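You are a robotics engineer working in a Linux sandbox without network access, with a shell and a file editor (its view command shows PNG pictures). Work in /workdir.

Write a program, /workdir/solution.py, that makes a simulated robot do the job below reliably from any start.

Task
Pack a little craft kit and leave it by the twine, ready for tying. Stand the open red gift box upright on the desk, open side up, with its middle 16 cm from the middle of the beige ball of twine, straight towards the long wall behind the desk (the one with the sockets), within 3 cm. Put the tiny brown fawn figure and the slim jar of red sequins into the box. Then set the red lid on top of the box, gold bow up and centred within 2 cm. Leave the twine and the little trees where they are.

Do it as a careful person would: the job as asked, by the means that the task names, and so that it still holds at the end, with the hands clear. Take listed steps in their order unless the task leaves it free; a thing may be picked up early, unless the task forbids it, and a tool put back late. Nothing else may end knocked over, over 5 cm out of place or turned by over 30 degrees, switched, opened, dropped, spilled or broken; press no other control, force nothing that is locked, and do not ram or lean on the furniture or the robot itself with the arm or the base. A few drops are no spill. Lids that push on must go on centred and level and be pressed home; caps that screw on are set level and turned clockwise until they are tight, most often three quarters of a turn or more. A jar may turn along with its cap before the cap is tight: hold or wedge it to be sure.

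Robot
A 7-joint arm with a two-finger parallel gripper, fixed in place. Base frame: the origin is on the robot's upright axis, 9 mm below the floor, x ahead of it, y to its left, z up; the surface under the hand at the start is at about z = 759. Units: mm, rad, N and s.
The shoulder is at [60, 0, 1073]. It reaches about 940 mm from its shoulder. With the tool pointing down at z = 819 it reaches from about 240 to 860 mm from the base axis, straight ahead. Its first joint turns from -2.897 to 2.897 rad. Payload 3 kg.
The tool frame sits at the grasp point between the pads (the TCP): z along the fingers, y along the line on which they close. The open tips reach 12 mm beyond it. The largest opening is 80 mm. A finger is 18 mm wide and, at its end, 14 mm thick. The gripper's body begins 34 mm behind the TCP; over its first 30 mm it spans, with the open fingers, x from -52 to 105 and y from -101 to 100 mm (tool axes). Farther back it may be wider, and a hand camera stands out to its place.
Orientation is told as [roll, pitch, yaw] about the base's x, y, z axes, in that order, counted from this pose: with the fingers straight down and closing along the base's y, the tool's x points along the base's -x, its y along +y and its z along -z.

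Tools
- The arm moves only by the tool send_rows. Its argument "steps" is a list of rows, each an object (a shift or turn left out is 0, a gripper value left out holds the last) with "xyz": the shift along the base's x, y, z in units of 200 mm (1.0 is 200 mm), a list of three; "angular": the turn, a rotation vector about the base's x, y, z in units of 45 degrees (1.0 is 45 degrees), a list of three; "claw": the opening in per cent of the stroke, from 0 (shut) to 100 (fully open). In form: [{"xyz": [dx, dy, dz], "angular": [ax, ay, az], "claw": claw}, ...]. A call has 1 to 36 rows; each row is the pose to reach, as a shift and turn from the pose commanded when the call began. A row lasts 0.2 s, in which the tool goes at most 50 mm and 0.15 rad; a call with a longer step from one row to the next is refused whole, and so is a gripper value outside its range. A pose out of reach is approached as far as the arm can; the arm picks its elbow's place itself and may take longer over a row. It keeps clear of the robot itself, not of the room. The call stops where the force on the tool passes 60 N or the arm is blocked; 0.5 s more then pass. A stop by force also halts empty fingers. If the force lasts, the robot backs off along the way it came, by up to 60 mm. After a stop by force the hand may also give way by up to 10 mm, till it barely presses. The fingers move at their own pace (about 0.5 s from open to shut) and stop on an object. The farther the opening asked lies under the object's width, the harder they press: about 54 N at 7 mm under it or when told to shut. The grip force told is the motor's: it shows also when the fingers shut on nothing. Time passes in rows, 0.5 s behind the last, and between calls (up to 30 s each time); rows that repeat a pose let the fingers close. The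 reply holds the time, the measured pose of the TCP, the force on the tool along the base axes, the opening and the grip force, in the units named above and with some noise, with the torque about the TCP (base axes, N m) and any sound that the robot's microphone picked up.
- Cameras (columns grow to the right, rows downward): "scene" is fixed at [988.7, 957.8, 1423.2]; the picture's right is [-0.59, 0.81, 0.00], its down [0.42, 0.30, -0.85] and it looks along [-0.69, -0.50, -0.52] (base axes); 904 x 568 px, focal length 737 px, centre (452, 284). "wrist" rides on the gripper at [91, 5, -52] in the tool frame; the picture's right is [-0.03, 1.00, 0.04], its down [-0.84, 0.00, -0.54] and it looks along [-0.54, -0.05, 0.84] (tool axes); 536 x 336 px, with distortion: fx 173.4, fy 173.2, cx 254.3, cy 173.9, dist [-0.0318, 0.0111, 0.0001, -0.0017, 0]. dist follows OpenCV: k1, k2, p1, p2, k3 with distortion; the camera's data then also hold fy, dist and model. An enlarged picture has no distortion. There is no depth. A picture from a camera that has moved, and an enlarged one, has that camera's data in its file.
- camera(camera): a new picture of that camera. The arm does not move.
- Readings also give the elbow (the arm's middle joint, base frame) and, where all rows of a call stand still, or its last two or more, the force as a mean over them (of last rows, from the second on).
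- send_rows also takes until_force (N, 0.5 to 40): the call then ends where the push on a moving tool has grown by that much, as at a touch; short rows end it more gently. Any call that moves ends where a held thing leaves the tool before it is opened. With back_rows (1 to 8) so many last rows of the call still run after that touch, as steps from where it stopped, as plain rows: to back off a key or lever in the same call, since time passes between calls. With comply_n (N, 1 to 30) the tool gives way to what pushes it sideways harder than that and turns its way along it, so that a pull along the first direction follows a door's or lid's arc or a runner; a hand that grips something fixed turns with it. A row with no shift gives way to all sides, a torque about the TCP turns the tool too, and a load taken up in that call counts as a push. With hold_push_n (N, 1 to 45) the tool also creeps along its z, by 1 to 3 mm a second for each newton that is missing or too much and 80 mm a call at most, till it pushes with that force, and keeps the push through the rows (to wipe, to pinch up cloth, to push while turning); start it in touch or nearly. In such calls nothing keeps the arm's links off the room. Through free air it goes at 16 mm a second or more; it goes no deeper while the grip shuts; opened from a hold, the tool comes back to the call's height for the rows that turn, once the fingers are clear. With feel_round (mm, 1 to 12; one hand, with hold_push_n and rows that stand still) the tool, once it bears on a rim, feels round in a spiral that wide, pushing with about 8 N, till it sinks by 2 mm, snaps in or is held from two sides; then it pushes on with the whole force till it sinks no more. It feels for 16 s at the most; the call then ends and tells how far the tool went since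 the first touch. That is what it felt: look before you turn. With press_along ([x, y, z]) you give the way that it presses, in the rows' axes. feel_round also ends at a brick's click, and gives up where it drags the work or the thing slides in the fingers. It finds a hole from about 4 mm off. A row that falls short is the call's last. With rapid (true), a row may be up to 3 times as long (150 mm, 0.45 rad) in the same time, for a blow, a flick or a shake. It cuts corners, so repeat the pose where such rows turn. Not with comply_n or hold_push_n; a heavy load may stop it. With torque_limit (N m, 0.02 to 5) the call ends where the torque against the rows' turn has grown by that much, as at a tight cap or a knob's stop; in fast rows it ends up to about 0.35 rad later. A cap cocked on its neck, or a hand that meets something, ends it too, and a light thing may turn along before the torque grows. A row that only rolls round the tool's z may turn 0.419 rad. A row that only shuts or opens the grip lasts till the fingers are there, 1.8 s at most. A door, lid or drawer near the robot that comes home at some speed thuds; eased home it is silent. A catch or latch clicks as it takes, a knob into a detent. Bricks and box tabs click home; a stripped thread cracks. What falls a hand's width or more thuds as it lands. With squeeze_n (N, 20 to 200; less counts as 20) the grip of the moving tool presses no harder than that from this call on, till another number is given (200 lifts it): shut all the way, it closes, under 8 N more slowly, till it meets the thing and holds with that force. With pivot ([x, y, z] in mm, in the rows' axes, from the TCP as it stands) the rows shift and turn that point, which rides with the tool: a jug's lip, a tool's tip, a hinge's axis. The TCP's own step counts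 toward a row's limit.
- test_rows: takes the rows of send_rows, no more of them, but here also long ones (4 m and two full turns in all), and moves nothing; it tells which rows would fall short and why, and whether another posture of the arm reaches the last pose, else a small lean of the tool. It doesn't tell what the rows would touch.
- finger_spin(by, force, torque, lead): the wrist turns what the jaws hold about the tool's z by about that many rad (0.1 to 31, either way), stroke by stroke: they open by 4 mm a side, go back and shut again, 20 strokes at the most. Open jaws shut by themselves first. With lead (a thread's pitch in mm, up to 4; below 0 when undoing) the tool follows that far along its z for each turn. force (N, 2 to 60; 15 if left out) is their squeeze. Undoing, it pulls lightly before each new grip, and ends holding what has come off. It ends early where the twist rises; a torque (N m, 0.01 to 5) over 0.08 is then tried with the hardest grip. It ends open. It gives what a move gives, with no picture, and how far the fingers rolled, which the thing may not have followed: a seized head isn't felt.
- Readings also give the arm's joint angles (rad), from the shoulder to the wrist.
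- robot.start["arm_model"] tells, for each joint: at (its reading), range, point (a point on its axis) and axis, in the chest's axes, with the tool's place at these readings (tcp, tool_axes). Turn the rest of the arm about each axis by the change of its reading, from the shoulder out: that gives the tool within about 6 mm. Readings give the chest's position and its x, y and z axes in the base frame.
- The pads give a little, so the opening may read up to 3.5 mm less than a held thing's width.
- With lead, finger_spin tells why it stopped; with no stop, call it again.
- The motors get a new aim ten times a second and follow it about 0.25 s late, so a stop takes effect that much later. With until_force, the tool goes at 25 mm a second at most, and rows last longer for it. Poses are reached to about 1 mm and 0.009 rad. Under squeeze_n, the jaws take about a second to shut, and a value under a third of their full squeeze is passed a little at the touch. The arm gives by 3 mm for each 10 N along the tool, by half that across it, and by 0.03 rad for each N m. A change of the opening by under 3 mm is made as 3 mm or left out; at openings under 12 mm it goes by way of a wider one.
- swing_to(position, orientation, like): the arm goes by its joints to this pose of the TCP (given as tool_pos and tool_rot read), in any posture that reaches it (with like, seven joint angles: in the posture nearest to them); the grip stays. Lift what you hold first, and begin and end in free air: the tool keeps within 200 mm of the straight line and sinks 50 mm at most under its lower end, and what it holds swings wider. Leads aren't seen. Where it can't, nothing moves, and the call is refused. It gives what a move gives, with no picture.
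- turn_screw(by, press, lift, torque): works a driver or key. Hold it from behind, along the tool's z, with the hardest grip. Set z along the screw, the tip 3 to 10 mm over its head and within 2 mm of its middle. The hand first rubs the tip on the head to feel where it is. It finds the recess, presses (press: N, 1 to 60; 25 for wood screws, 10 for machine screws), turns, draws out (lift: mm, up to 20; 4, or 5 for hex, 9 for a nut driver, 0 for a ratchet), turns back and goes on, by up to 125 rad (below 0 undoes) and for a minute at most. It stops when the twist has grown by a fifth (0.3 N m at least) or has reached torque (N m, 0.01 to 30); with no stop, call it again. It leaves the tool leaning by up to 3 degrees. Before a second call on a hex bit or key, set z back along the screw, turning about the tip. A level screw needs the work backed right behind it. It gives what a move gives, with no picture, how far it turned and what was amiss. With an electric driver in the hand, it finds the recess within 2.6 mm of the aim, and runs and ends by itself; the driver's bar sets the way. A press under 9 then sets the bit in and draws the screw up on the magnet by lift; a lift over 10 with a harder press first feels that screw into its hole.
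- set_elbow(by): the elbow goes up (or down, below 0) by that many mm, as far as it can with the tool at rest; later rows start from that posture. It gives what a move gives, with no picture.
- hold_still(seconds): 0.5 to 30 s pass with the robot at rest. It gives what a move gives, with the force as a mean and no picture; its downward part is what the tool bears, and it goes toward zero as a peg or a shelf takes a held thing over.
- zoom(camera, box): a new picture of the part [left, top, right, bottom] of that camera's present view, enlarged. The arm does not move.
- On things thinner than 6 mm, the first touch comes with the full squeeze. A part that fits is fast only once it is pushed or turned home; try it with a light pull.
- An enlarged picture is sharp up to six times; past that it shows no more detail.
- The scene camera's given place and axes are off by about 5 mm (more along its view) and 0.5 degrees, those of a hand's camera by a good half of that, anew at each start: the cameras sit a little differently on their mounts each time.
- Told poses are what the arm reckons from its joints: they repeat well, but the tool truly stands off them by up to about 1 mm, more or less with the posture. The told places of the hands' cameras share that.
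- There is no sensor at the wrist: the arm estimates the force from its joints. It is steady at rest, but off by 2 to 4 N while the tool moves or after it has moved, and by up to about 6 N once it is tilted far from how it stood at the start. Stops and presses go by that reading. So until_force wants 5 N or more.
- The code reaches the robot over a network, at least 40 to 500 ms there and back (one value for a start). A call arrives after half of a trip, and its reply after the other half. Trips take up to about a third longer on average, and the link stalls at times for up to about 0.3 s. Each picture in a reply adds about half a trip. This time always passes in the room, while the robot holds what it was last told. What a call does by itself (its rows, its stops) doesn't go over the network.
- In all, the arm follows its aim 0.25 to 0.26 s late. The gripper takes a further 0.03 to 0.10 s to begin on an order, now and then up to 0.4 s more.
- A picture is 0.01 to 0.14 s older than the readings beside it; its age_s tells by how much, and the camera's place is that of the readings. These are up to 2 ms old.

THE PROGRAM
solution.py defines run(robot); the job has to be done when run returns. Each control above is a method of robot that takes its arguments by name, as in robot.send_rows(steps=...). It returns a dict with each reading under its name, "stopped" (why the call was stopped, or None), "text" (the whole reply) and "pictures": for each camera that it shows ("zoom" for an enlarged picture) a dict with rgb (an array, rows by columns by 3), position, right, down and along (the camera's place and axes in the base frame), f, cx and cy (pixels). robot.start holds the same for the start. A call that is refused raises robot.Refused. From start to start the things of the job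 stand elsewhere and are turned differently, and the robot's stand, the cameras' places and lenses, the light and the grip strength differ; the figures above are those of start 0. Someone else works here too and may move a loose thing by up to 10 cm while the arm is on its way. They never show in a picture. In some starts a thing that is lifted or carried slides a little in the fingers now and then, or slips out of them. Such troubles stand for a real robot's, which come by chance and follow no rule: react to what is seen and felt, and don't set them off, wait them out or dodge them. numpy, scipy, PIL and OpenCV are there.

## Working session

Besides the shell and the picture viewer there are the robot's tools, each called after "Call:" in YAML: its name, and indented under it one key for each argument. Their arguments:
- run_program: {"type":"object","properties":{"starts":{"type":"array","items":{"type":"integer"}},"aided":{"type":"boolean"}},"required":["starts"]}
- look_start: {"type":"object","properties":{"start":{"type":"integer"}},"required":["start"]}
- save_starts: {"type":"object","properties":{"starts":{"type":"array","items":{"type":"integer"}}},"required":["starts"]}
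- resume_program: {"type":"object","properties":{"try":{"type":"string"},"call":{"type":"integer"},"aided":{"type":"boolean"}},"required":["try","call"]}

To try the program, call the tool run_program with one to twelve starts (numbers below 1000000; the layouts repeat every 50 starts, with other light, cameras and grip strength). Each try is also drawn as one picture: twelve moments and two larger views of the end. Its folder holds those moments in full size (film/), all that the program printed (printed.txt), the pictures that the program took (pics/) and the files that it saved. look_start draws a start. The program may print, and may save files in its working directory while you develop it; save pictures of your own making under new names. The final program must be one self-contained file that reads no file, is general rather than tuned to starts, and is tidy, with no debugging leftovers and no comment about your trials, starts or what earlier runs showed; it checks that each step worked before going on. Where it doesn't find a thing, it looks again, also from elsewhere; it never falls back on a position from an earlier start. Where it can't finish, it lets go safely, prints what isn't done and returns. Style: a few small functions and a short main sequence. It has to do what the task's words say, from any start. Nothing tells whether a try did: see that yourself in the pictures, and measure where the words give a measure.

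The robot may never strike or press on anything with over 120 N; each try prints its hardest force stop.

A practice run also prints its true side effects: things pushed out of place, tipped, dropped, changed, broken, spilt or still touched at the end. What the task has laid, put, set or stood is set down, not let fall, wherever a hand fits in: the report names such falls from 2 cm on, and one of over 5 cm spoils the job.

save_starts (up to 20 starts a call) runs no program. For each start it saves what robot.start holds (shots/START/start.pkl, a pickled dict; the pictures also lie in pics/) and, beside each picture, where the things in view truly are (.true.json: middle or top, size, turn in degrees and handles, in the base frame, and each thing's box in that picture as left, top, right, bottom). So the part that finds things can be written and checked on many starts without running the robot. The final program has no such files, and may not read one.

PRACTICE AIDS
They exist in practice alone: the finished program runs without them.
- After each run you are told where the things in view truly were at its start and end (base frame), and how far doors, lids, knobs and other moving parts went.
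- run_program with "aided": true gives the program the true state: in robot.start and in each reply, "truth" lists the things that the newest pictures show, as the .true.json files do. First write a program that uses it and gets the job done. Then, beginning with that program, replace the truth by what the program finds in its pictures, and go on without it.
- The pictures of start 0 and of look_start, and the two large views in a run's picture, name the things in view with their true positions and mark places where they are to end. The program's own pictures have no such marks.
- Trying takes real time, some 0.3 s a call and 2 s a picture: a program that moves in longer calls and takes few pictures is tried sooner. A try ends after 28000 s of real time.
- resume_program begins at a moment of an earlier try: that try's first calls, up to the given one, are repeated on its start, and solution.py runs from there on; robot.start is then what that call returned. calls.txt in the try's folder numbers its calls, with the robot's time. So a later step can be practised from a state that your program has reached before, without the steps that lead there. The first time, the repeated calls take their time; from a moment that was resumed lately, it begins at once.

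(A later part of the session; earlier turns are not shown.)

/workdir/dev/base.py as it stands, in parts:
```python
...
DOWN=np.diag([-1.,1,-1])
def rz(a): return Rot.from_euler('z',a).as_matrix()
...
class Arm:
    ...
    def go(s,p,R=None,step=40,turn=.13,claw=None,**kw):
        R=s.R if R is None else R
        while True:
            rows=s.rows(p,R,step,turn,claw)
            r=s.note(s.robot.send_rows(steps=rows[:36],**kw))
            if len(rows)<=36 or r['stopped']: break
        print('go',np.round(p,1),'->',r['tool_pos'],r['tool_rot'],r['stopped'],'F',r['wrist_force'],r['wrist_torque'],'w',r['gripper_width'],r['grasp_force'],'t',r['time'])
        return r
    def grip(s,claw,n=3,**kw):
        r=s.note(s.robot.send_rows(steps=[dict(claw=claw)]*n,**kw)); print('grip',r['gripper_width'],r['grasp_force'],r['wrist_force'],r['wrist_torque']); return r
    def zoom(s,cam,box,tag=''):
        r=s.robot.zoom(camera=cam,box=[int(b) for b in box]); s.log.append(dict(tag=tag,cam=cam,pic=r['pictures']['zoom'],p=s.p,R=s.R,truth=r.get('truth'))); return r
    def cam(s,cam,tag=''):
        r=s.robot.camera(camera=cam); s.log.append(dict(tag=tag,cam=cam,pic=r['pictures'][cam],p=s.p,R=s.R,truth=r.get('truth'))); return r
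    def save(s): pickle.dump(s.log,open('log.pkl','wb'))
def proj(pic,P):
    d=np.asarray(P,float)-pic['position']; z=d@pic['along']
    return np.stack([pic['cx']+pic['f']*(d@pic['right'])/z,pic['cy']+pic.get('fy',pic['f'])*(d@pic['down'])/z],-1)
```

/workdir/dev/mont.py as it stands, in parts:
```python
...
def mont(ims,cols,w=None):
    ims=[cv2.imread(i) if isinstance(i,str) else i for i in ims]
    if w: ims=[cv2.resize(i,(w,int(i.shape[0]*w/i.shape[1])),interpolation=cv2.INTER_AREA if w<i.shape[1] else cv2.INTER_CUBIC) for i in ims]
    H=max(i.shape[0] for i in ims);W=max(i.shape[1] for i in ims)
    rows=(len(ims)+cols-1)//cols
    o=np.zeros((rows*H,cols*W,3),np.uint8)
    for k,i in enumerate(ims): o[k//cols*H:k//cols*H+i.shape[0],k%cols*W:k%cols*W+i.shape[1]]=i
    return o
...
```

Call:
run_program:
  starts: [0]
  aided: true

```text
start 0: the program ran to its end; ended at 23 s after 25 calls; force stops 0; side effects: none; picture: runs/003_start0/film.png
truly, at the start (base frame, mm): gift box middle [376.0, 376.0, 807.0], turned -132.0 degrees; craft desk top [803.0, 998.0, 759.0], turned 38.0 degrees; fawn figurine middle [98.0, 830.0, 773.0], turned 177.0 degrees; sequin jar middle [230.0, 869.0, 797.0], turned 49.0 degrees; box lid middle [672.0, 264.0, 785.0], turned 156.0 degrees; ball of twine middle [550.0, 394.0, 794.0], turned 38.0 degrees
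truly, at the end (base frame, mm): gift box middle [376.0, 376.0, 807.0], turned -132.0 degrees; fawn figurine middle [98.0, 830.0, 773.0], turned 177.0 degrees; sequin jar middle [230.0, 869.0, 797.0], turned 49.0 degrees; box lid middle [672.0, 264.0, 785.0], turned 156.0 degrees; ball of twine middle [550.0, 394.0, 794.0], turned 38.0 degrees; pine pick middle [415.0, 640.0, 776.0], turned 49.0 degrees; pine pick middle [355.0, 618.0, 775.0], turned 38.0 degrees; white pom-pom middle [278.0, 529.0, 764.0], turned 38.0 degrees; white pom-pom middle [272.0, 521.0, 764.0], turned 38.0 degrees; white pom-pom middle [266.0, 514.0, 764.0], turned 38.0 degrees; white pom-pom middle [260.0, 506.0, 764.0], turned 38.0 degrees; white pom-pom middle [254.0, 499.0, 764.0], turned 38.0 degrees; white pom-pom middle [269.0, 533.0, 763.0], turned 38.0 degrees; white pom-pom middle [264.0, 526.0, 763.0], turned 38.0 degrees; white pom-pom middle [257.0, 515.0, 763.0], turned 38.0 degrees; white pom-pom middle [247.0, 491.0, 764.0], turned 38.0 degrees
 998.0, 759.0], 'size': [1640.0, 650.0], 'yaw': 38.0}, {'name': 'fawn figurine', 'centre': [98.0, 830.0, 773.0], 'size': [23.0, 9.0, 28.0], 'yaw': 177.0, 'tilt': 0, 'foot_top_z': [759.0, 787.0]}, {'name': 'sequin jar', 'centre': [230.0, 869.0, 797.0], 'size': [30.0, 30.0, 76.0], 'yaw': 49.0, 'tilt': 0, 'foot_top_z': [759.0, 835.0]}, {'name': 'box lid', 'centre': [672.0, 264.0, 785.0], 'size': [139.0, 139.0, 52.0], 'yaw': 156.0, 'tilt': 0, 'foot_top_z': [759.0, 811.0]}, {'name': 'ball of twine', 'centre': [550.0, 394.0, 794.0], 'size': [74.0, 74.0, 71.0], 'yaw': 38.0, 'tilt': 0, 'foot_top_z': [759.0, 829.0]}, {'name': 'pine pick', 'centre': [415.0, 640.0, 776.0], 'size': [57.0, 76.0, 36.0], 'yaw': 49.0, 'tilt': 0, 'foot_top_z': [758.0,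 794.0]}, {'name': 'pine pick', 'centre': [355.0, 618.0, 775.0], 'size': [61.0, 79.0, 35.0], 'yaw': 38.0, 'tilt': 0, 'foot_top_z': [758.0, 793.0]}, {'name': 'white pom-pom', 'centre': [278.0, 529.0, 764.0], 'size': [9.0, 9.0, 9.0], 'yaw': 38.0, 'tilt': 0, 'foot_top_z': [759.0, 768.0]}, {'name': 'white pom-pom', 'centre': [272.0, 521.0, 764.0], 'size': [9.0, 9.0, 9.0], 'yaw': 38.0, 'tilt': 1, 'foot_top_z': [759.0, 769.0]}], 'pictures': {}}
go [ 480  420 1080] -> [479.9, 419.4, 1080.4] [0.002, -0.302, 0.815] None F [-2.4, 0.3, -1.1] [-0.09, -0.18, 0.18] w 80.0 0.1 t 5.2
[0.726, -0.007, 0.056, 2.149, 0.017, 0.698, -0.044]
go [ 480  420 1080] -> [480.2, 420.5, 1080.2] [-0.302, 0.002, 2.386] None F [-1.6, 0.5, -0.8] [-0.22, -0.13, 0.18] w 80.0 0.1 t 8.7
[0.71, -0.005, 0.075, 2.145, 0.012, 0.7, -1.609]
go [ 480  420 1080] -> [480.4, 419.6, 1079.3] [-0.213, 0.212, -3.14] None F [-1.5, 0.5, -0.4] [-0.28, -0.24, 0.03] w 24.0 0.1 t 10.9
[0.7, -0.003, 0.082, 2.145, 0.01, 0.702, -2.389]
go [ 480  420 1080] -> [480.4, 420.0, 1080.4] [0.286, 0.092, -1.056] None F [-2.9, 0.1, -0.3] [-0.13, -0.29, 0.11] w 24.0 0.0 t 17.6
[-0.449, 1.553, 1.974, 2.03, -1.583, 1.709, -3.648]
go [ 480  420 1080] -> [480.2, 420.0, 1080.5] [0.284, 0.091, -1.056] None F [-2.9, 0.1, -0.4] [-0.14, -0.3, 0.09] w 0.0 41.6 t 19.1
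[-0.45, 1.552, 1.974, 2.03, -1.581, 1.707, -3.646]
go [ 150  600 1100] -> [476.6, 421.9, 1079.8] [0.286, 0.086, -1.051] None F [-2.1, -0.4, -0.5] [-0.04, -0.22, 0.02] w 79.6 0.0 t 20.4
go [ 120  740 1000] -> [475.2, 422.1, 1079.9] [0.286, 0.086, -1.051] None F [-1.5, -0.8, -0.3] [0.0, -0.17, 0.1] w 79.6 0.0 t 21.6
go [ 220  700 1000] -> [475.2, 422.1, 1079.9] [0.286, 0.086, -1.051] None F [-1.6, -1.0, -0.4] [0.01, -0.18, 0.07] w 79.6 0.1 t 22.9
```

```bash
cd /workdir; ls runs/003_start0 runs/003_start0/pics; cut -c1-700 runs/003_start0/printed.txt | head -40 | grep -v "^\[{"; cat runs/003_start0/calls.txt | cut -c1-200 | tail -12
python3 - <<'E'
import pickle,cv2,sys
sys.path.insert(0,'dev');from mont import mont
L=pickle.load(open('runs/003_start0/log.pkl','rb'))
cv2.imwrite('/tmp/a.png',mont([l['pic']['rgb'][...,::-1] for l in L[:8] if l is not L[2]][:6],3,620))
E
```

```text
runs/003_start0:
calls.txt
film
film.png
log.pkl
pics
printed.txt
solution.py

runs/003_start0/pics:
000_scene.json
000_scene.png
000_wrist.json
000_wrist.png
002_zoom.json
002_zoom.png
003_zoom.json
003_zoom.png
004_zoom.json
004_zoom.png
009_zoom.json
009_zoom.png
011_zoom.json
011_zoom.png
014_zoom.json
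014_zoom.png
017_zoom.json
017_zoom.png
019_zoom.json
019_zoom.png
021_wrist.json
021_wrist.png
022_zoom.json
022_zoom.png
024_wrist.json
024_wrist.png
025_zoom.json
025_zoom.png
028_wrist.json
028_wrist.png
029_zoom.json
029_zoom.png
go [ 480  420 1150] -> [479.6, 420.5, 1149.5] [-0.002, 0.0, 0.0] None F [-0.6, 0.8, 0.0] [-0.23, -0.06, 0.0] w 80.0 0.1 t 2.2
time: 2.2
tool_pos: [479.6, 420.5, 1149.5]
tool_rot: [-0.002, 0.0, 0.0]
wrist_force: [-0.6, 0.8, 0.0]
wrist_torque: [-0.23, -0.06, 0.0]
gripper_width: 80.0
grasp_force: 0.1
joint angles: [0.752, 0.101, 0.037, 1.737, -0.005, 1.304, 0.791]
elbow: [141.1, 80.0, 1379.1]
joints allow a turn about the tool's z of: [1.222, -4.363]
chest position: [0.1, 0.0, 1073.0]
chest axes: [[1.0, 0.0, 0.0], [0.0, 1.0, 0.0], [0.0, 0.0, 1.0]] ['stopped', 'text', 'time', 'tool_pos', 'tool_rot', 'wrist_force', 'wrist_torque', 'gripper_width', 'grasp_force', 'joint angles', 'elbow', "joints allow a turn about the tool's z of", 'chest position', 'chest axes', 'truth', 'pictures'] []
2.39 times; it has an f, cx and cy of its own ['stopped', 'text', '2.39 times; it has an f, cx and cy of its own', 'truth', 'pictures'] {'position': array([ 389.2,  424.3, 1201.3]), 'right': array([ 0.0269,  0.9989, -0.0389]), 'down': array([ 0.8412, -0.0016,  0.5407]), 'along': array([ 0.5399, -0.0472, -0.8404]), 'f': 415.2, 'cx': 233.3, 'cy': 180.3, 'age_s': 0.047, 'rgb': (332, 536, 3)}
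{'position': array([ 389.3,  424.2, 1201.3]), 'right': array([ 0.027 ,  0.9989, -0.0386]), 'down': array([ 0.8412, -0.0018,  0.5407]), 'along': array([ 0.54  , -0.047 , -0.8403]), 'f': 167.5, 'cx': 255.2, 'cy': 171.8, 'age_s': 0.038, 'rgb': (332, 536, 3)}
{'position': array([ 389.2,  424.1, 1201.3]), 'right': array([ 0.027 ,  0.9989, -0.0383]), 'down': array([ 0.8411, -0.0019,  0.5409]), 'along': array([ 0.5402, -0.0468, -0.8402]), 'f': 281.2, 'cx': 274.1, 'cy': 256.0, 'age_s': 0.039, 'rgb': (332, 536, 3)}
{'stopped': None, 'text': 'would fall short: row 2, 3 (row 2: the arm is stretched; short by 277.0 mm and 0.0 rad; no clear posture reaches the last pose from here)', 'would fall short': 'row 2, 3 (row 2: the arm is stretched; short by 277.0 mm and 0.0 rad; no clear posture reaches the last pose from here)', 'truth': [{'name': 'gift box', 'centre': [376.0, 376.0, 807.0], 'size': [131.0, 131.0, 97.0], 'yaw': -132.0, 'tilt': 0, 'foot_top_z': [759.0, 856.0]}, {'name': 'craft desk', 'top': [803.0, 998.0, 759.0], 'size': [1640.0, 650.0], 'yaw': 38.0}, {'name': 'fawn figurine', 'centre': [98.0, 830.0, 773.0], 'size': [23.0, 9.0, 28.0], 'yaw': 177.0, 'tilt': 0, 'foot_top_z': [759.0, 787.0]}, {'name
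{'stopped': None, 'text': 'every row is in reach', 'every row is in reach': '', 'truth': [{'name': 'gift box', 'centre': [376.0, 376.0, 807.0], 'size': [131.0, 131.0, 97.0], 'yaw': -132.0, 'tilt': 0, 'foot_top_z': [759.0, 856.0]}, {'name': 'craft desk', 'top': [803.0, 998.0, 759.0], 'size': [1640.0, 650.0], 'yaw': 38.0}, {'name': 'fawn figurine', 'centre': [98.0, 830.0, 773.0], 'size': [23.0, 9.0, 28.0], 'yaw': 177.0, 'tilt': 0, 'foot_top_z': [759.0, 787.0]}, {'name': 'sequin jar', 'centre': [230.0, 869.0, 797.0], 'size': [30.0, 30.0, 76.0], 'yaw': 49.0, 'tilt': 0, 'foot_top_z': [759.0, 835.0]}, {'name': 'box lid', 'centre': [672.0, 264.0, 785.0], 'size': [139.0, 139.0, 52.0], 'yaw': 156.0, 
go [ 480  420 1080] -> [479.9, 419.4, 1080.4] [0.002, -0.302, 0.815] None F [-2.4, 0.3, -1.1] [-0.09, -0.18, 0.18] w 80.0 0.1 t 5.2
[0.726, -0.007, 0.056, 2.149, 0.017, 0.698, -0.044]
go [ 480  420 1080] -> [480.2, 420.5, 1080.2] [-0.302, 0.002, 2.386] None F [-1.6, 0.5, -0.8] [-0.22, -0.13, 0.18] w 80.0 0.1 t 8.7
[0.71, -0.005, 0.075, 2.145, 0.012, 0.7, -1.609]
go [ 480  420 1080] -> [480.4, 419.6, 1079.3] [-0.213, 0.212, -3.14] None F [-1.5, 0.5, -0.4] [-0.28, -0.24, 0.03] w 24.0 0.1 t 10.9
[0.7, -0.003, 0.082, 2.145, 0.01, 0.702, -2.389]
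go [ 480  420 1080] -> [480.4, 420.0, 1080.4] [0.286, 0.092, -1.056] None F [-2.9, 0.1, -0.3] [-0.13, -0.29, 0.11] w 24.0 0.0 t 17.6
[-0.449, 1.553, 1.974, 2.03, -1.583, 1.709, -3.648]
go [ 480  420 1080] -> [480.2, 420.0, 1080.5] [0.284, 0.091, -1.056] None F [-2.9, 0.1, -0.4] [-0.14, -0.3, 0.09] w 0.0 41.6 t 19.1
[-0.45, 1.552, 1.974, 2.03, -1.581, 1.707, -3.646]
go [ 150  600 1100] -> [476.6, 421.9, 1079.8] [0.286, 0.086, -1.051] None F [-2.1, -0.4, -0.5] [-0.04, -0.22, 0.02] w 79.6 0.0 t 20.4
go [ 120  740 1000] -> [475.2, 422.1, 1079.9] [0.286, 0.086, -1.051] None F [-1.5, -0.8, -0.3] [0.0, -0.17, 0.1] w 79.6 0.0 t 21.6
go [ 220  700 1000] -> [475.2, 422.1, 1079.9] [0.286, 0.086, -1.051] None F [-1.6, -1.0, -0.4] [0.01, -0.18, 0.07] w 79.6 0.1 t 22.9
14 17.7 s zoom
15 19.1 s send_rows
16 19.3 s zoom
17 20.4 s send_rows
18 20.5 s camera
19 20.7 s zoom
20 21.6 s send_rows
21 21.8 s camera
22 22.0 s zoom
23 22.9 s send_rows
24 23.0 s camera
25 23.2 s zoom
```

View /tmp/a.png

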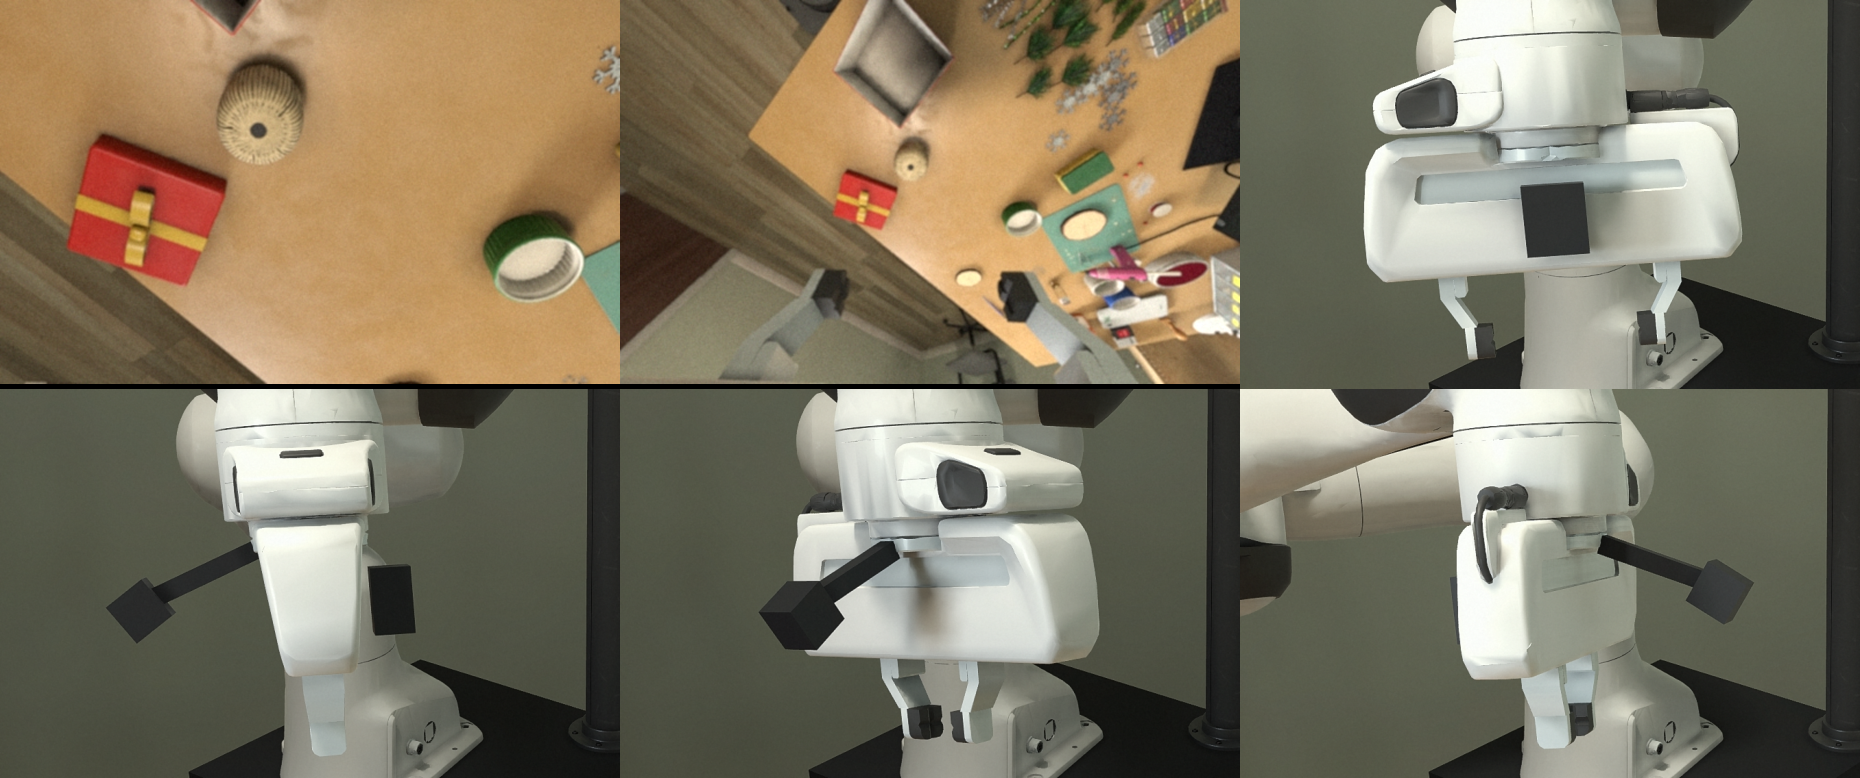

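```bash
cd /workdir; python3 - <<'E'
import pickle,cv2,sys,numpy as np
sys.path.insert(0,'dev');from mont import mont;from base import *
L=[l for l in pickle.load(open('runs/003_start0/log.pkl','rb')) if l['tag']=='hand']
out=[]
for l,ax in((L[0],1),(L[1],0)):
    a,z=np.meshgrid(np.arange(-130,130,1/3),np.arange(-180,30,1/3))
    P=np.zeros(a.shape+(3,));P[...,ax]=a;P[...,2]=z
    u=proj(l['pic'],P@l['R'].T+l['p']).astype(np.float32)
    im=cv2.remap(l['pic']['rgb'],u[...,0],u[...,1],cv2.INTER_LINEAR)[...,::-1].copy()
    for g in range(-120,130,20):
        cv2.line(im,((g+130)*3,0),((g+130)*3,630),(0,200,255) if g else (0,0,255),1);cv2.putText(im,str(g),((g+130)*3+2,622),0,.4,(255,255,255))
    for g in range(-160,30,20):
        cv2.line(im,(0,(g+180)*3),(780,(g+180)*3),(0,200,255) if g else (0,0,255),1);cv2.putText(im,str(g),(2,(g+180)*3-2),0,.4,(255,255,255))
    out.append(im); print(l['R'].T@(l['pic']['position']-l['p']))
cv2.imwrite('/tmp/a.png',mont(out,2))
E
```

```text
[-8.09211444e+02 -7.81326723e-01 -1.06958256e+02]
[   2.36804677 -808.30869396 -107.44295057]
```

View /tmp/a.png

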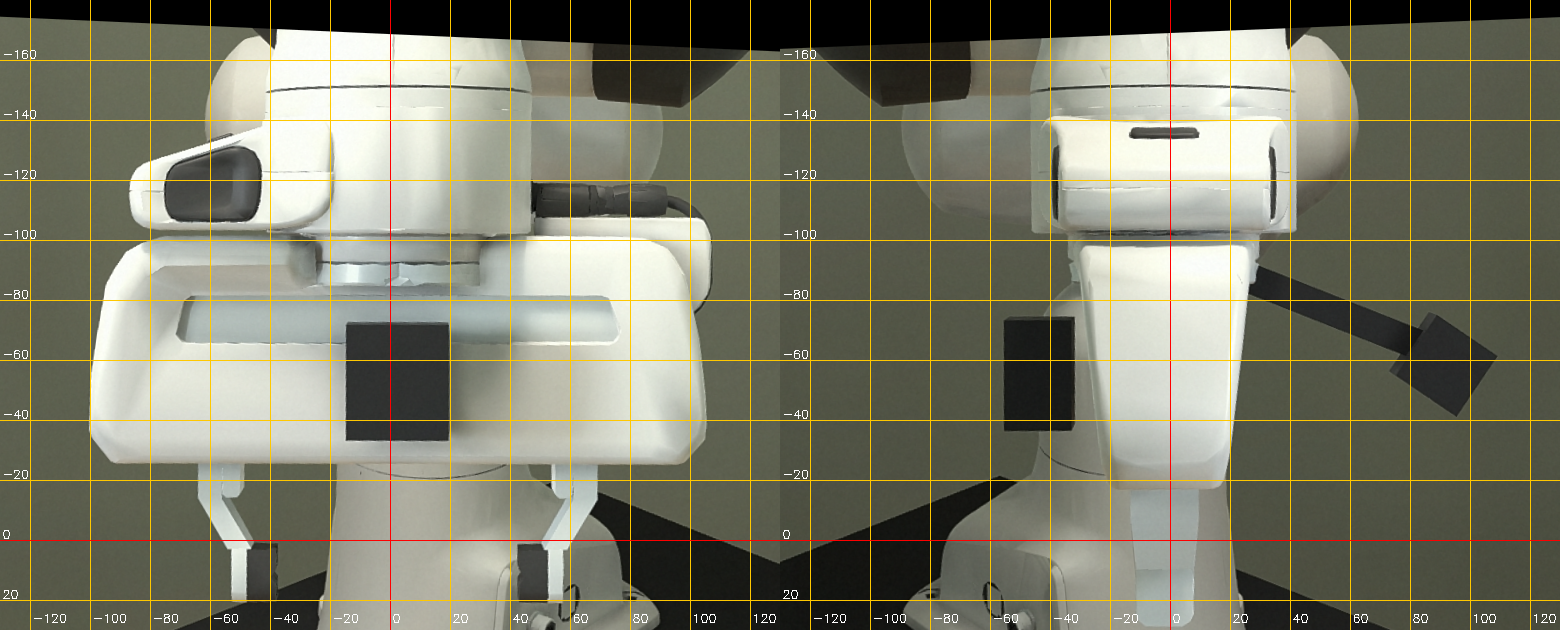

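```bash
cd /workdir; cat > dev/truth.py <<'E'
import json,pickle,numpy as np
def truth(s):
    T={}
    for c in('scene','wrist'):
        for t in json.load(open(f'/workdir/shots/{s}/pics/000_{c}.true.json'))['things']: T[t['name']]=t
    return T
def start(s): return pickle.load(open(f'/workdir/shots/{s}/start.pkl','rb'))
E
python3 - <<'E'
import pickle,cv2,sys,numpy as np
sys.path.insert(0,'dev');from mont import mont;from base import *;from truth import *
out=[]
for s in (2,9,14):
    T=truth(s);d=start(s);dk=T['craft desk'];pic=d['pictures']['scene']
    x,y=np.meshgrid(np.arange(-950,-100,1.4),np.arange(450,-650,-1.4))
    P=np.stack([x,y,0*x],-1)@rz(np.radians(dk['yaw'])).T+dk['top']
    u=proj(pic,P).astype(np.float32)
    im=cv2.remap(pic['rgb'],u[...,0],u[...,1],cv2.INTER_LINEAR)[...,::-1].copy()
    for g in range(-900,-100,100):
        c=int((g+950)/1.4);cv2.line(im,(c,0),(c,800),(0,200,255),1);cv2.putText(im,str(g),(c+2,780),0,.4,(255,255,255))
    for g in range(-600,450,100):
        c=int((450-g)/1.4);cv2.line(im,(0,c),(780,c),(0,200,255),1);cv2.putText(im,str(g),(2,c-2),0,.4,(255,255,255))
    out.append(im)
cv2.imwrite('/tmp/a.png',mont(out,3))
for s in range(20):
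    T=truth(s);d=start(s);w=d['pictures']['wrist'];R=Rot.from_euler('xyz',d['tool_rot']).as_matrix()@DOWN
    print(s,[round(np.linalg.norm(np.array(T[n]['centre'])-[60,0,1073])) for n in('fawn figurine','sequin jar')],np.round(R.T@(w['position']-d['tool_pos'])),np.round(R.T@w['along'],2),np.round(R.T@w['right'],2),w['f'],w['rgb'].shape,d['chest position'])
E
```

```text
0 [883, 927] [ 90.   4. -52.] [-0.54 -0.05  0.84] [-0.03  1.    0.04] 173.4 (336, 536, 3) [-0.0, -0.1, 1073.0]
1 [680, 823] [ 87.  -3. -50.] [-0.5  -0.04  0.87] [0.03 1.   0.06] 199.3 (336, 536, 3) [0.0, 0.1, 1073.0]
2 [789, 865] [ 85.  -5. -52.] [-0.59 -0.03  0.81] [0.01 1.   0.04] 173.1 (336, 536, 3) [0.1, -0.0, 1072.8]
3 [689, 852] [ 92.   3. -53.] [-0.49  0.05  0.87] [ 0.03  1.   -0.04] 161.1 (336, 536, 3) [0.1, -0.0, 1073.0]
4 [817, 865] [ 89.  -5. -51.] [-0.53  0.06  0.85] [-0.04  0.99 -0.1 ] 229.3 (336, 536, 3) [0.0, -0.1, 1072.9]
5 [667, 891] [ 92.   4. -51.] [-0.59  0.04  0.81] [0.08 1.   0.02] 172.3 (336, 536, 3) [0.2, -0.0, 1073.2]
6 [851, 876] [ 84.   1. -48.] [-0.53 -0.01  0.85] [-0.01  1.   -0.  ] 176.0 (336, 536, 3) [0.1, 0.0, 1072.9]Traceback (most recent call last):
  File "<stdin>", line 18, in <module>
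KeyError: 'fawn figurine'
```

View /tmp/a.png

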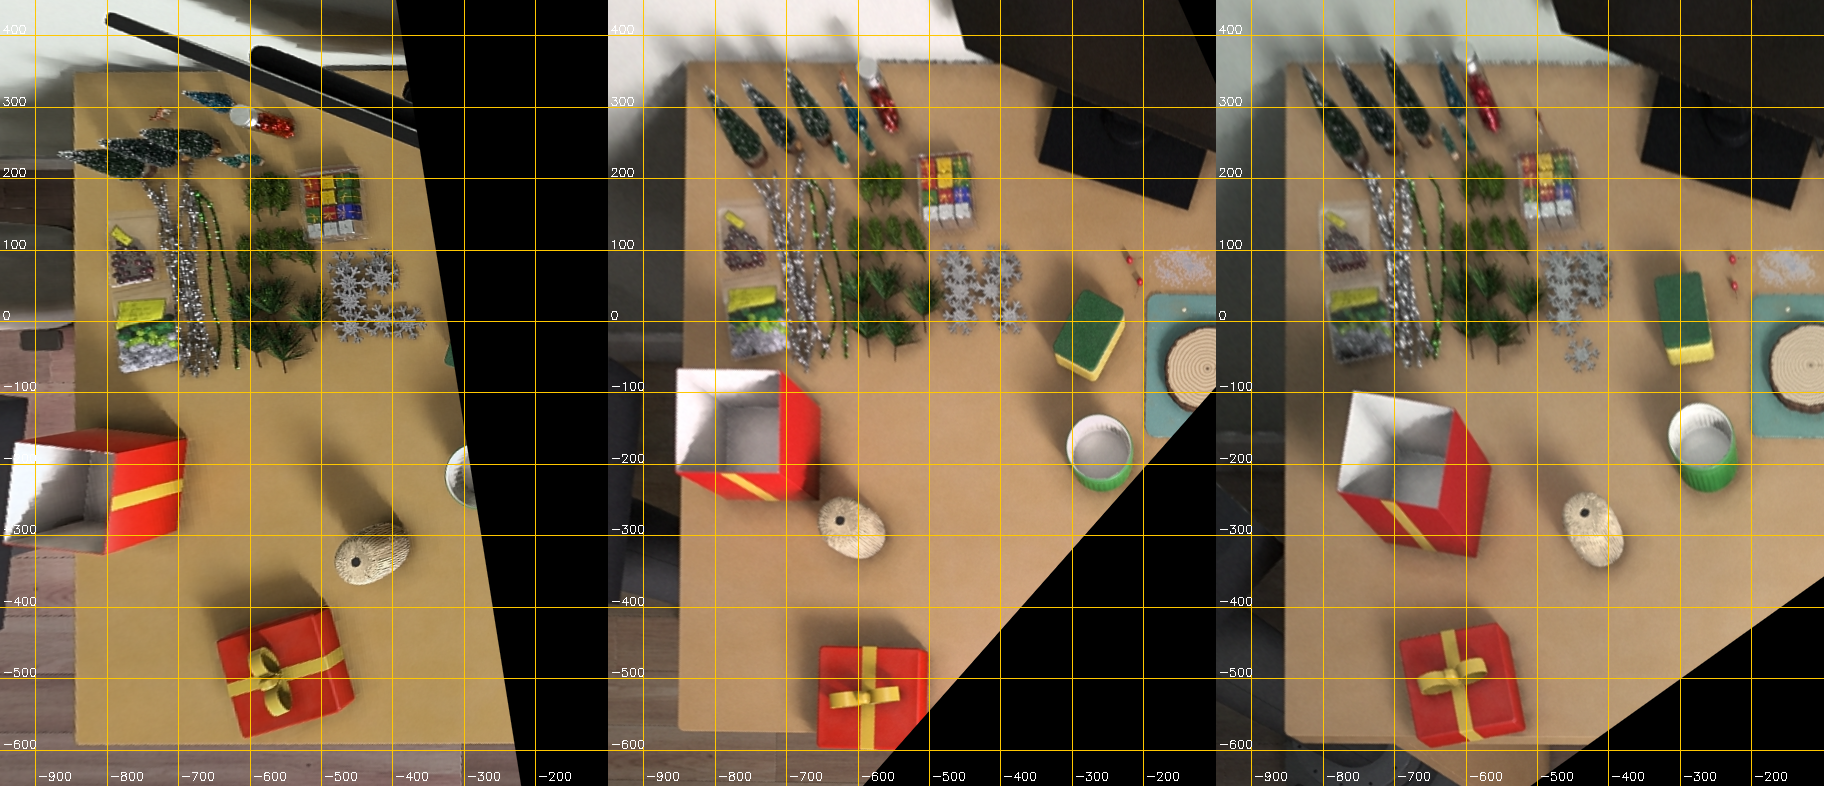

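```bash
cd /workdir; cat dev/base.py > solution.py; cat >> solution.py <<'E'
def wrap(a,m=2*np.pi): return (a+m/2)%m-m/2
def look(a,P,half,tag):
    c=dict(a.w0); 
    for k in('right','down','along'): c[k]=a.R@a.R0.T@c[k]
    c['position']=a.p+a.R@a.R0.T@(c['position']-a.p0)
    u=proj(c,P); h=half*c['f']/((np.array(P)-c['position'])@c['along'])
    return a.zoom('wrist',[max(0,u[0]-1.6*h),max(0,u[1]-h),min(536,u[0]+1.6*h),min(336,u[1]+h)],tag)
def run(robot):
    a=Arm(robot); a.w0=robot.start['pictures']['wrist'];a.R0=a.R;a.p0=a.p; sc=robot.start['pictures']['scene']
    T={t['name']:t for t in robot.start['truth']}
    dy=np.radians(T['craft desk']['yaw']); z0=T['craft desk']['top'][2]
    D=lambda x,y,z: rz(dy)@[x,y,z]+T['craft desk']['top']
    def szoom(P,h=70):
        u=proj(sc,P); return a.zoom('scene',[max(0,u[0]-1.6*h),u[1]-h,min(904,u[0]+1.6*h),min(568,u[1]+h)],'s')
    def tr(r,n): print([t for t in r['truth'] if t['name']==n])
    f=np.array(T['fawn figurine']['centre']); j=np.array(T['sequin jar']['centre'])
    a.go(D(-720,130,300),rz(dy)@DOWN)
    a.cam('wrist','w'); look(a,f,90,'w'); look(a,f,40,'w'); look(a,j,60,'w')
    a.go(D(-700,160,220),rz(dy-1.0)@DOWN); print(a.r['joint angles'])
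    a.cam('wrist','w'); look(a,f,90,'w'); look(a,f,30,'w'); look(a,j,60,'w')
    a.go(D(-720,0,300),rz(dy)@DOWN)
    b=np.array(T['gift box']['centre']); by=dy+wrap(np.radians(T['gift box']['yaw'])-dy,np.pi/2)
    tw=np.array(T['ball of twine']['centre']); g=tw+rz(dy)@[0,160,0]
    b[2]=g[2]=z0
    off=np.array([0,64.5,0])
    a.go(b+rz(by)@off+[0,0,200],rz(by)@DOWN,claw=40); look(a,b+[0,0,97],90,'w')
    a.go(b+rz(by)@off+[0,0,77]); a.grip(0,squeeze_n=25)
    a.go(a.p+[0,0,30],step=15); tr(szoom(a.p,100),'gift box')
    a.go(g+rz(dy)@off+[0,0,100],rz(dy)@DOWN,step=25)
    a.go(a.p-[0,0,30],step=3,until_force=6); a.grip(40); a.go(a.p+[0,0,150]); r=szoom(g,100); tr(r,'gift box')
    B=[t for t in r['truth'] if t['name']=='gift box'][0]
    l=np.array(T['box lid']['centre']); l[2]=z0; ly=wrap(np.radians(T['box lid']['yaw']),np.pi)
    a.go(l+[0,0,200],rz(ly)@DOWN,claw=60); look(a,l+[0,0,30],90,'l')
    a.go(l+[0,0,90]); look(a,l+[0,0,40],40,'l');szoom(l+[0,0,30],50)
    a.go(l+[0,0,90],rz(ly+np.pi/2)@DOWN); look(a,l+[0,0,40],40,'l')
    a.save()
E
```

```text
(no output)
```

Call:
run_program:
  starts: [0]
  aided: true

```text
start 0: the program ran to its end; ended at 35 s after 29 calls; force stops 0; side effects: none; picture: runs/004_start0/film.png
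truly, at the start (base frame, mm): gift box middle [376.0, 376.0, 807.0], turned -132.0 degrees; craft desk top [803.0, 998.0, 759.0], turned 38.0 degrees; fawn figurine middle [98.0, 830.0, 773.0], turned 177.0 degrees; sequin jar middle [230.0, 869.0, 797.0], turned 49.0 degrees; box lid middle [672.0, 264.0, 785.0], turned 156.0 degrees; ball of twine middle [550.0, 394.0, 794.0], turned 38.0 degrees
truly, at the end (base frame, mm): gift box middle [451.0, 521.0, 807.0], turned -142.0 degrees; fawn figurine middle [98.0, 830.0, 773.0], turned 177.0 degrees; sequin jar middle [230.0, 869.0, 797.0], turned 49.0 degrees; box lid middle [672.0, 264.0, 785.0], turned 156.0 degrees; ball of twine middle [550.0, 394.0, 794.0], turned 38.0 degrees; white glue pot middle [723.0, 680.0, 782.0], turned 38.0 degrees
go [ 155.6  657.2 1059. ] -> [156.7, 656.8, 1058.8] [0.0, 0.002, 0.661] None F [-1.6, 0.6, -0.2] [-0.2, -0.18, 0.02] w 80.0 0.1 t 4.0
go [152.9 693.1 979. ] -> [151.9, 693.0, 979.7] [-0.005, -0.003, -0.338] None F [-0.5, -0.8, 0.3] [-0.13, -0.03, 0.14] w 80.0 0.1 t 7.1
[1.293, 0.559, 0.183, 1.52, -0.113, 1.08, 1.841]
go [ 235.6  554.7 1059. ] -> [235.5, 555.4, 1058.9] [0.005, 0.005, 0.668] None F [-0.2, 0.1, -0.5] [-0.15, -0.08, 0.0] w 80.0 0.0 t 11.0
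go [328.1 419.2 959. ] -> [328.0, 419.2, 958.1] [0.004, -0.005, 0.833] None F [-1.2, 0.0, -0.7] [-0.14, -0.12, 0.09] w 32.0 0.1 t 12.7
go [328.1 419.2 836. ] -> [328.6, 419.2, 836.9] [0.0, -0.003, 0.832] None F [-1.1, 1.1, -2.1] [-0.22, 0.04, 0.02] w 32.0 0.0 t 14.3
grip 3.2 26.9 [-1.1, 0.8, -2.1] [-0.12, 0.0, 0.01]
go [328.3 419.4 866.2] -> [327.9, 419.2, 866.2] [0.0, -0.003, 0.836] None F [-0.7, 1.4, -0.7] [-0.24, -0.02, 0.04] w 3.2 27.0 t 18.5
[{'name': 'gift box', 'centre': [375.0, 376.0, 837.0], 'size': [131.0, 131.0, 97.0], 'yaw': -132.0, 'tilt': 0, 'foot_top_z': [788.0, 886.0]}]
go [411.8 570.9 859. ] -> [412.4, 571.6, 859.4] [-0.002, -0.004, 0.667] None F [-0.8, -1.0, -2.2] [-0.05, 0.03, 0.17] w 3.2 27.5 t 20.8
go [412.4 571.6 829.4] -> [412.6, 571.7, 836.1] [-0.002, -0.004, 0.667] stopped in row 10: the force on the tool changed by as much as was asked; the commanded pose now lies on the row's line, as far along as the tool got F [-2.3, 0.0, -0.6] [-0.11, -0.2, 0.07] w 3.2 27.2 t 23.5
grip 32.0 0.0 [-1.3, 0.5, -1.2] [-0.16, -0.05, 0.04]
go [411.7 571.3 986.1] -> [411.8, 570.1, 986.1] [-0.002, -0.005, 0.667] None F [-1.0, 0.2, -1.5] [-0.22, -0.04, 0.07] w 32.0 0.1 t 26.4
[{'name': 'gift box', 'centre': [451.0, 521.0, 807.0], 'size': [131.0, 131.0, 97.0], 'yaw': -142.0, 'tilt': 0, 'foot_top_z': [759.0, 856.0]}]
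go [672. 264. 959.] -> [672.6, 265.3, 958.6] [0.003, 0.007, -0.424] None F [-1.6, 1.1, -1.4] [-0.21, -0.3, 0.1] w 48.0 0.1 t 29.5
go [672. 264. 849.] -> [671.4, 264.0, 849.4] [0.002, 0.005, -0.422] None F [-1.0, 0.1, 0.2] [-0.2, -0.16, 0.05] w 48.0 0.1 t 31.0
go [672. 264. 849.] -> [672.1, 263.5, 848.9] [0.002, 0.002, 1.152] None F [-1.4, 0.1, -0.3] [-0.12, 0.0, 0.13] w 48.0 0.1 t 34.7
```

```bash
cd /workdir; R=$(ls -d runs/*|tail -1); cat $R/printed.txt | cut -c1-260; tail -1 $R/calls.txt; cat > dev/show.py <<'E'
import pickle,cv2,sys
sys.path.insert(0,'dev');from mont import mont
L=pickle.load(open(sys.argv[1]+'/log.pkl','rb'))
cv2.imwrite(sys.argv[3],mont([l['pic']['rgb'][...,::-1] for l in L if l['tag'] in sys.argv[2].split(',')],3,536))
E
python3 dev/show.py $R w /tmp/a.png; python3 dev/show.py $R s,l /tmp/b.png
```

```text
go [ 155.6  657.2 1059. ] -> [156.7, 656.8, 1058.8] [0.0, 0.002, 0.661] None F [-1.6, 0.6, -0.2] [-0.2, -0.18, 0.02] w 80.0 0.1 t 4.0
go [152.9 693.1 979. ] -> [151.9, 693.0, 979.7] [-0.005, -0.003, -0.338] None F [-0.5, -0.8, 0.3] [-0.13, -0.03, 0.14] w 80.0 0.1 t 7.1
[1.293, 0.559, 0.183, 1.52, -0.113, 1.08, 1.841]
go [ 235.6  554.7 1059. ] -> [235.5, 555.4, 1058.9] [0.005, 0.005, 0.668] None F [-0.2, 0.1, -0.5] [-0.15, -0.08, 0.0] w 80.0 0.0 t 11.0
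go [328.1 419.2 959. ] -> [328.0, 419.2, 958.1] [0.004, -0.005, 0.833] None F [-1.2, 0.0, -0.7] [-0.14, -0.12, 0.09] w 32.0 0.1 t 12.7
go [328.1 419.2 836. ] -> [328.6, 419.2, 836.9] [0.0, -0.003, 0.832] None F [-1.1, 1.1, -2.1] [-0.22, 0.04, 0.02] w 32.0 0.0 t 14.3
grip 3.2 26.9 [-1.1, 0.8, -2.1] [-0.12, 0.0, 0.01]
go [328.3 419.4 866.2] -> [327.9, 419.2, 866.2] [0.0, -0.003, 0.836] None F [-0.7, 1.4, -0.7] [-0.24, -0.02, 0.04] w 3.2 27.0 t 18.5
[{'name': 'gift box', 'centre': [375.0, 376.0, 837.0], 'size': [131.0, 131.0, 97.0], 'yaw': -132.0, 'tilt': 0, 'foot_top_z': [788.0, 886.0]}]
go [411.8 570.9 859. ] -> [412.4, 571.6, 859.4] [-0.002, -0.004, 0.667] None F [-0.8, -1.0, -2.2] [-0.05, 0.03, 0.17] w 3.2 27.5 t 20.8
go [412.4 571.6 829.4] -> [412.6, 571.7, 836.1] [-0.002, -0.004, 0.667] stopped in row 10: the force on the tool changed by as much as was asked; the commanded pose now lies on the row's line, as far along as the tool got F [-2.3, 0.0, -0.6] [-0.11, -0.2, 0.07
grip 32.0 0.0 [-1.3, 0.5, -1.2] [-0.16, -0.05, 0.04]
go [411.7 571.3 986.1] -> [411.8, 570.1, 986.1] [-0.002, -0.005, 0.667] None F [-1.0, 0.2, -1.5] [-0.22, -0.04, 0.07] w 32.0 0.1 t 26.4
[{'name': 'gift box', 'centre': [451.0, 521.0, 807.0], 'size': [131.0, 131.0, 97.0], 'yaw': -142.0, 'tilt': 0, 'foot_top_z': [759.0, 856.0]}]
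go [672. 264. 959.] -> [672.6, 265.3, 958.6] [0.003, 0.007, -0.424] None F [-1.6, 1.1, -1.4] [-0.21, -0.3, 0.1] w 48.0 0.1 t 29.5
go [672. 264. 849.] -> [671.4, 264.0, 849.4] [0.002, 0.005, -0.422] None F [-1.0, 0.1, 0.2] [-0.2, -0.16, 0.05] w 48.0 0.1 t 31.0
go [672. 264. 849.] -> [672.1, 263.5, 848.9] [0.002, 0.002, 1.152] None F [-1.4, 0.1, -0.3] [-0.12, 0.0, 0.13] w 48.0 0.1 t 34.7
29 34.8 s zoom
```

View /tmp/a.png

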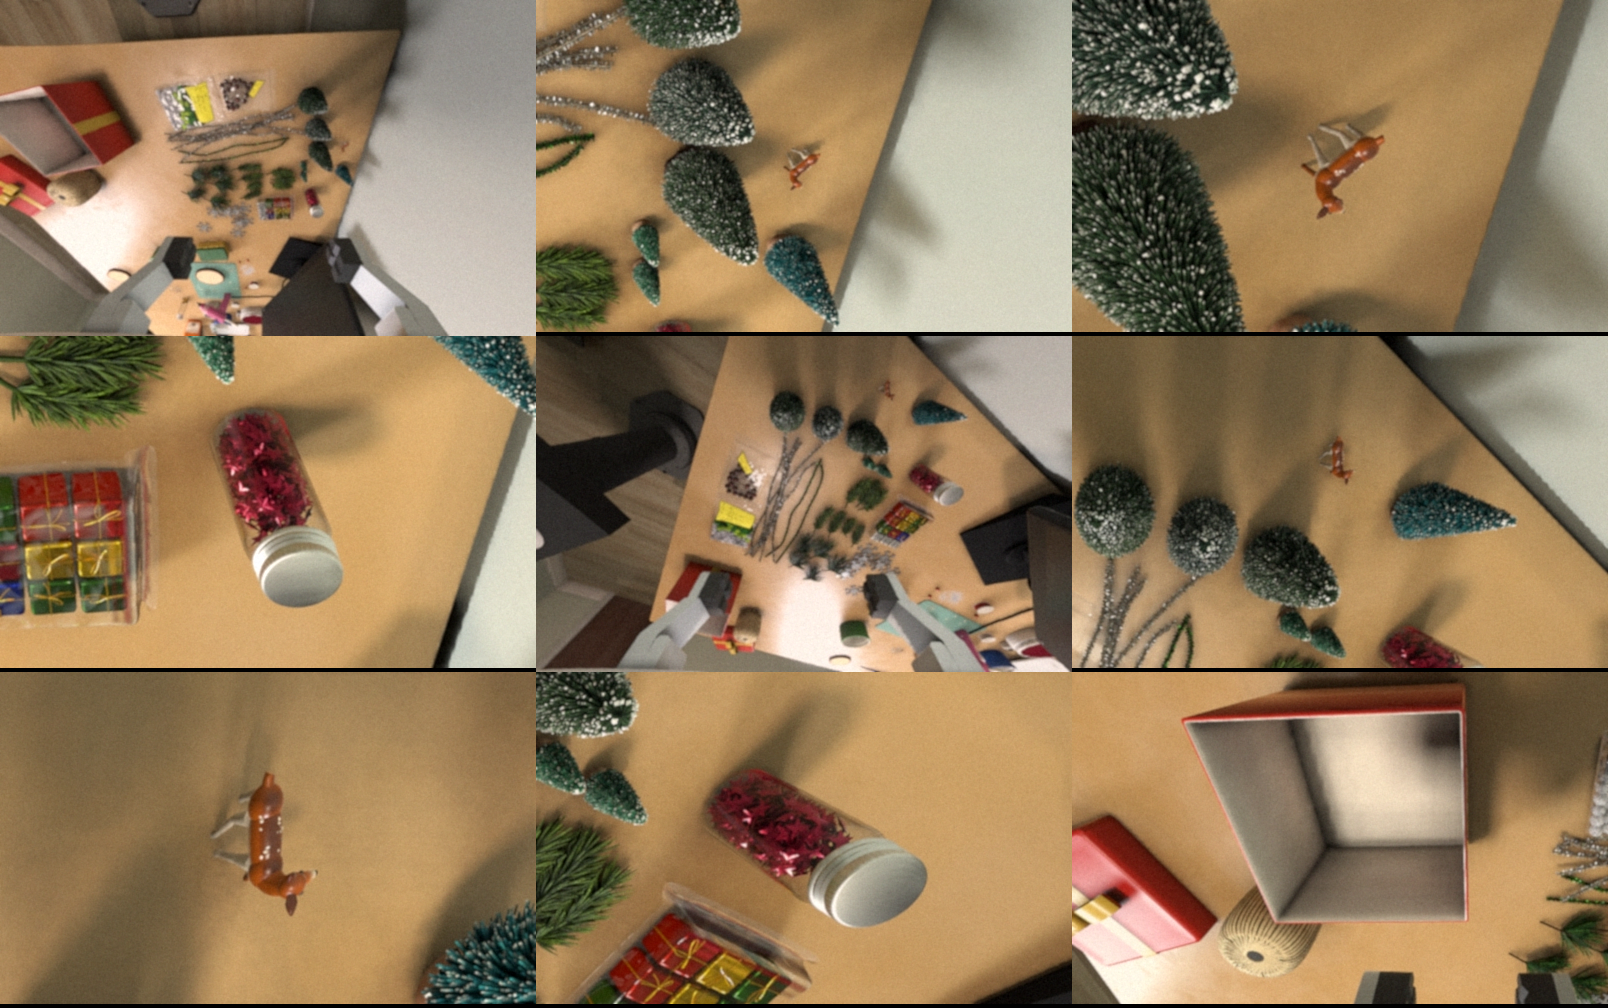

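View /tmp/b.png

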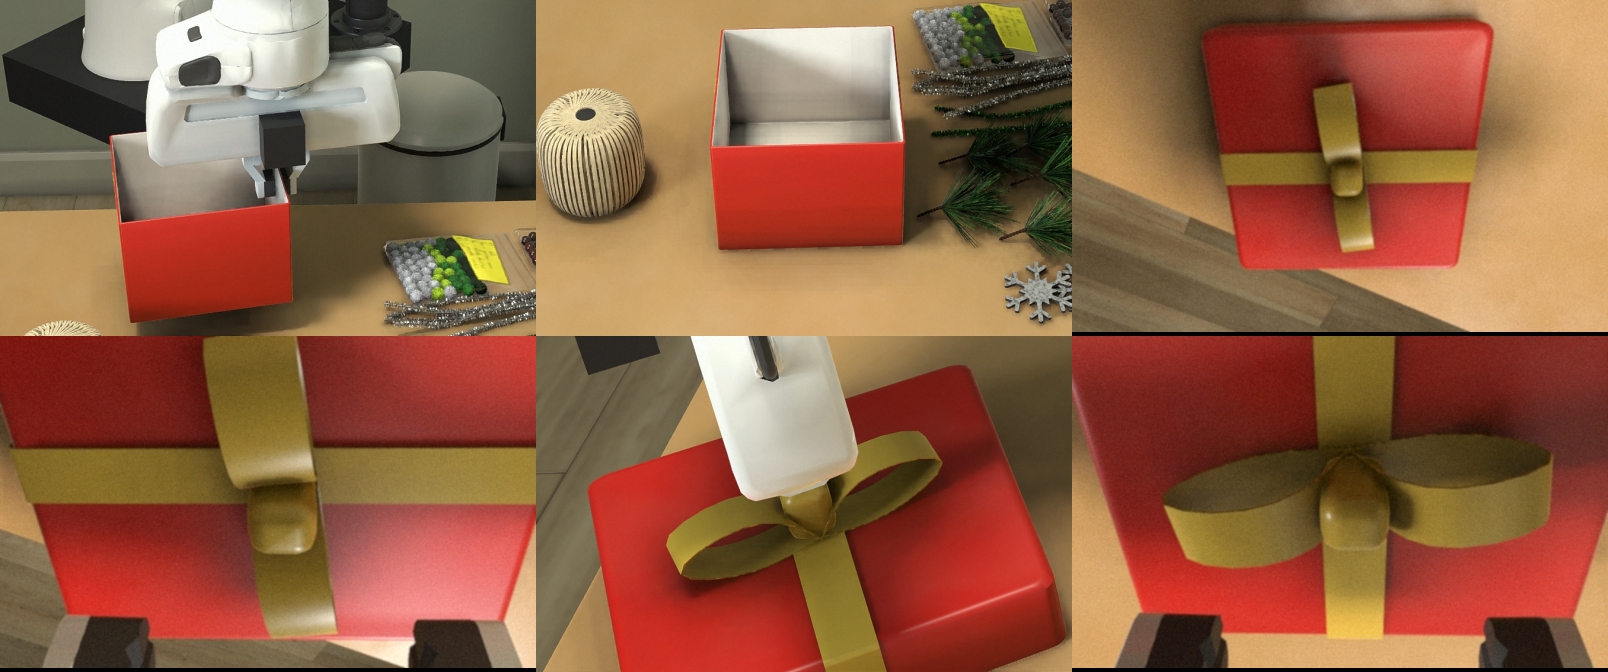

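```bash
cd /workdir; cat dev/base.py > solution.py; cat >> solution.py <<'E'
def wrap(a,m=2*np.pi): return (a+m/2)%m-m/2
def run(robot):
    a=Arm(robot); sc=a.cam('scene')['pictures']['scene']
    z0=759; dy=np.radians(38)
    def szoom(P,h=70):
        u=proj(sc,P); return a.zoom('scene',[max(0,u[0]-1.6*h),u[1]-h,min(904,u[0]+1.6*h),min(568,u[1]+h)],'s')
    def tr(r): print([(t['name'],t['centre'],t['yaw'],t['tilt'],t['foot_top_z']) for t in r['truth'] if t['name'] in('gift box','box lid')])
    l=np.array([672,264,z0]); ly=np.radians(-24); g=np.array([451,521,z0])
    a.go(l+[0,0,90],rz(ly+.11)@DOWN,claw=50)
    a.go(l+[0,0,60]); a.go(l+[0,0,30],step=3,until_force=6)
    a.go(a.p+[0,0,2]); a.grip(0,squeeze_n=30); tr(szoom(a.p,50))
    a.go(a.p+[0,0,130],step=20); tr(szoom(a.p,90)); a.cam('wrist','s')
    R=rz(dy+.11)@DOWN
    for o,e in[([0,0],0),([2,0],0),([4,0],0),([0,7],0),([0,0],.04),([0,0],0)]:
        a.go(g+rz(dy)@[o[0],o[1],150],rz(e)@R)
        a.go(a.p-[0,0,50],step=3,until_force=8); tr(szoom(a.p-[0,0,50],90))
        last=a.p.copy()
        a.go([a.p[0],a.p[1],z0+150],step=10)
    a.go(last,step=3,until_force=8); a.grip(50); a.go(a.p+[0,0,80]); tr(szoom(g+[0,0,70],90))
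    a.save()
E
```

```text
(no output)
```

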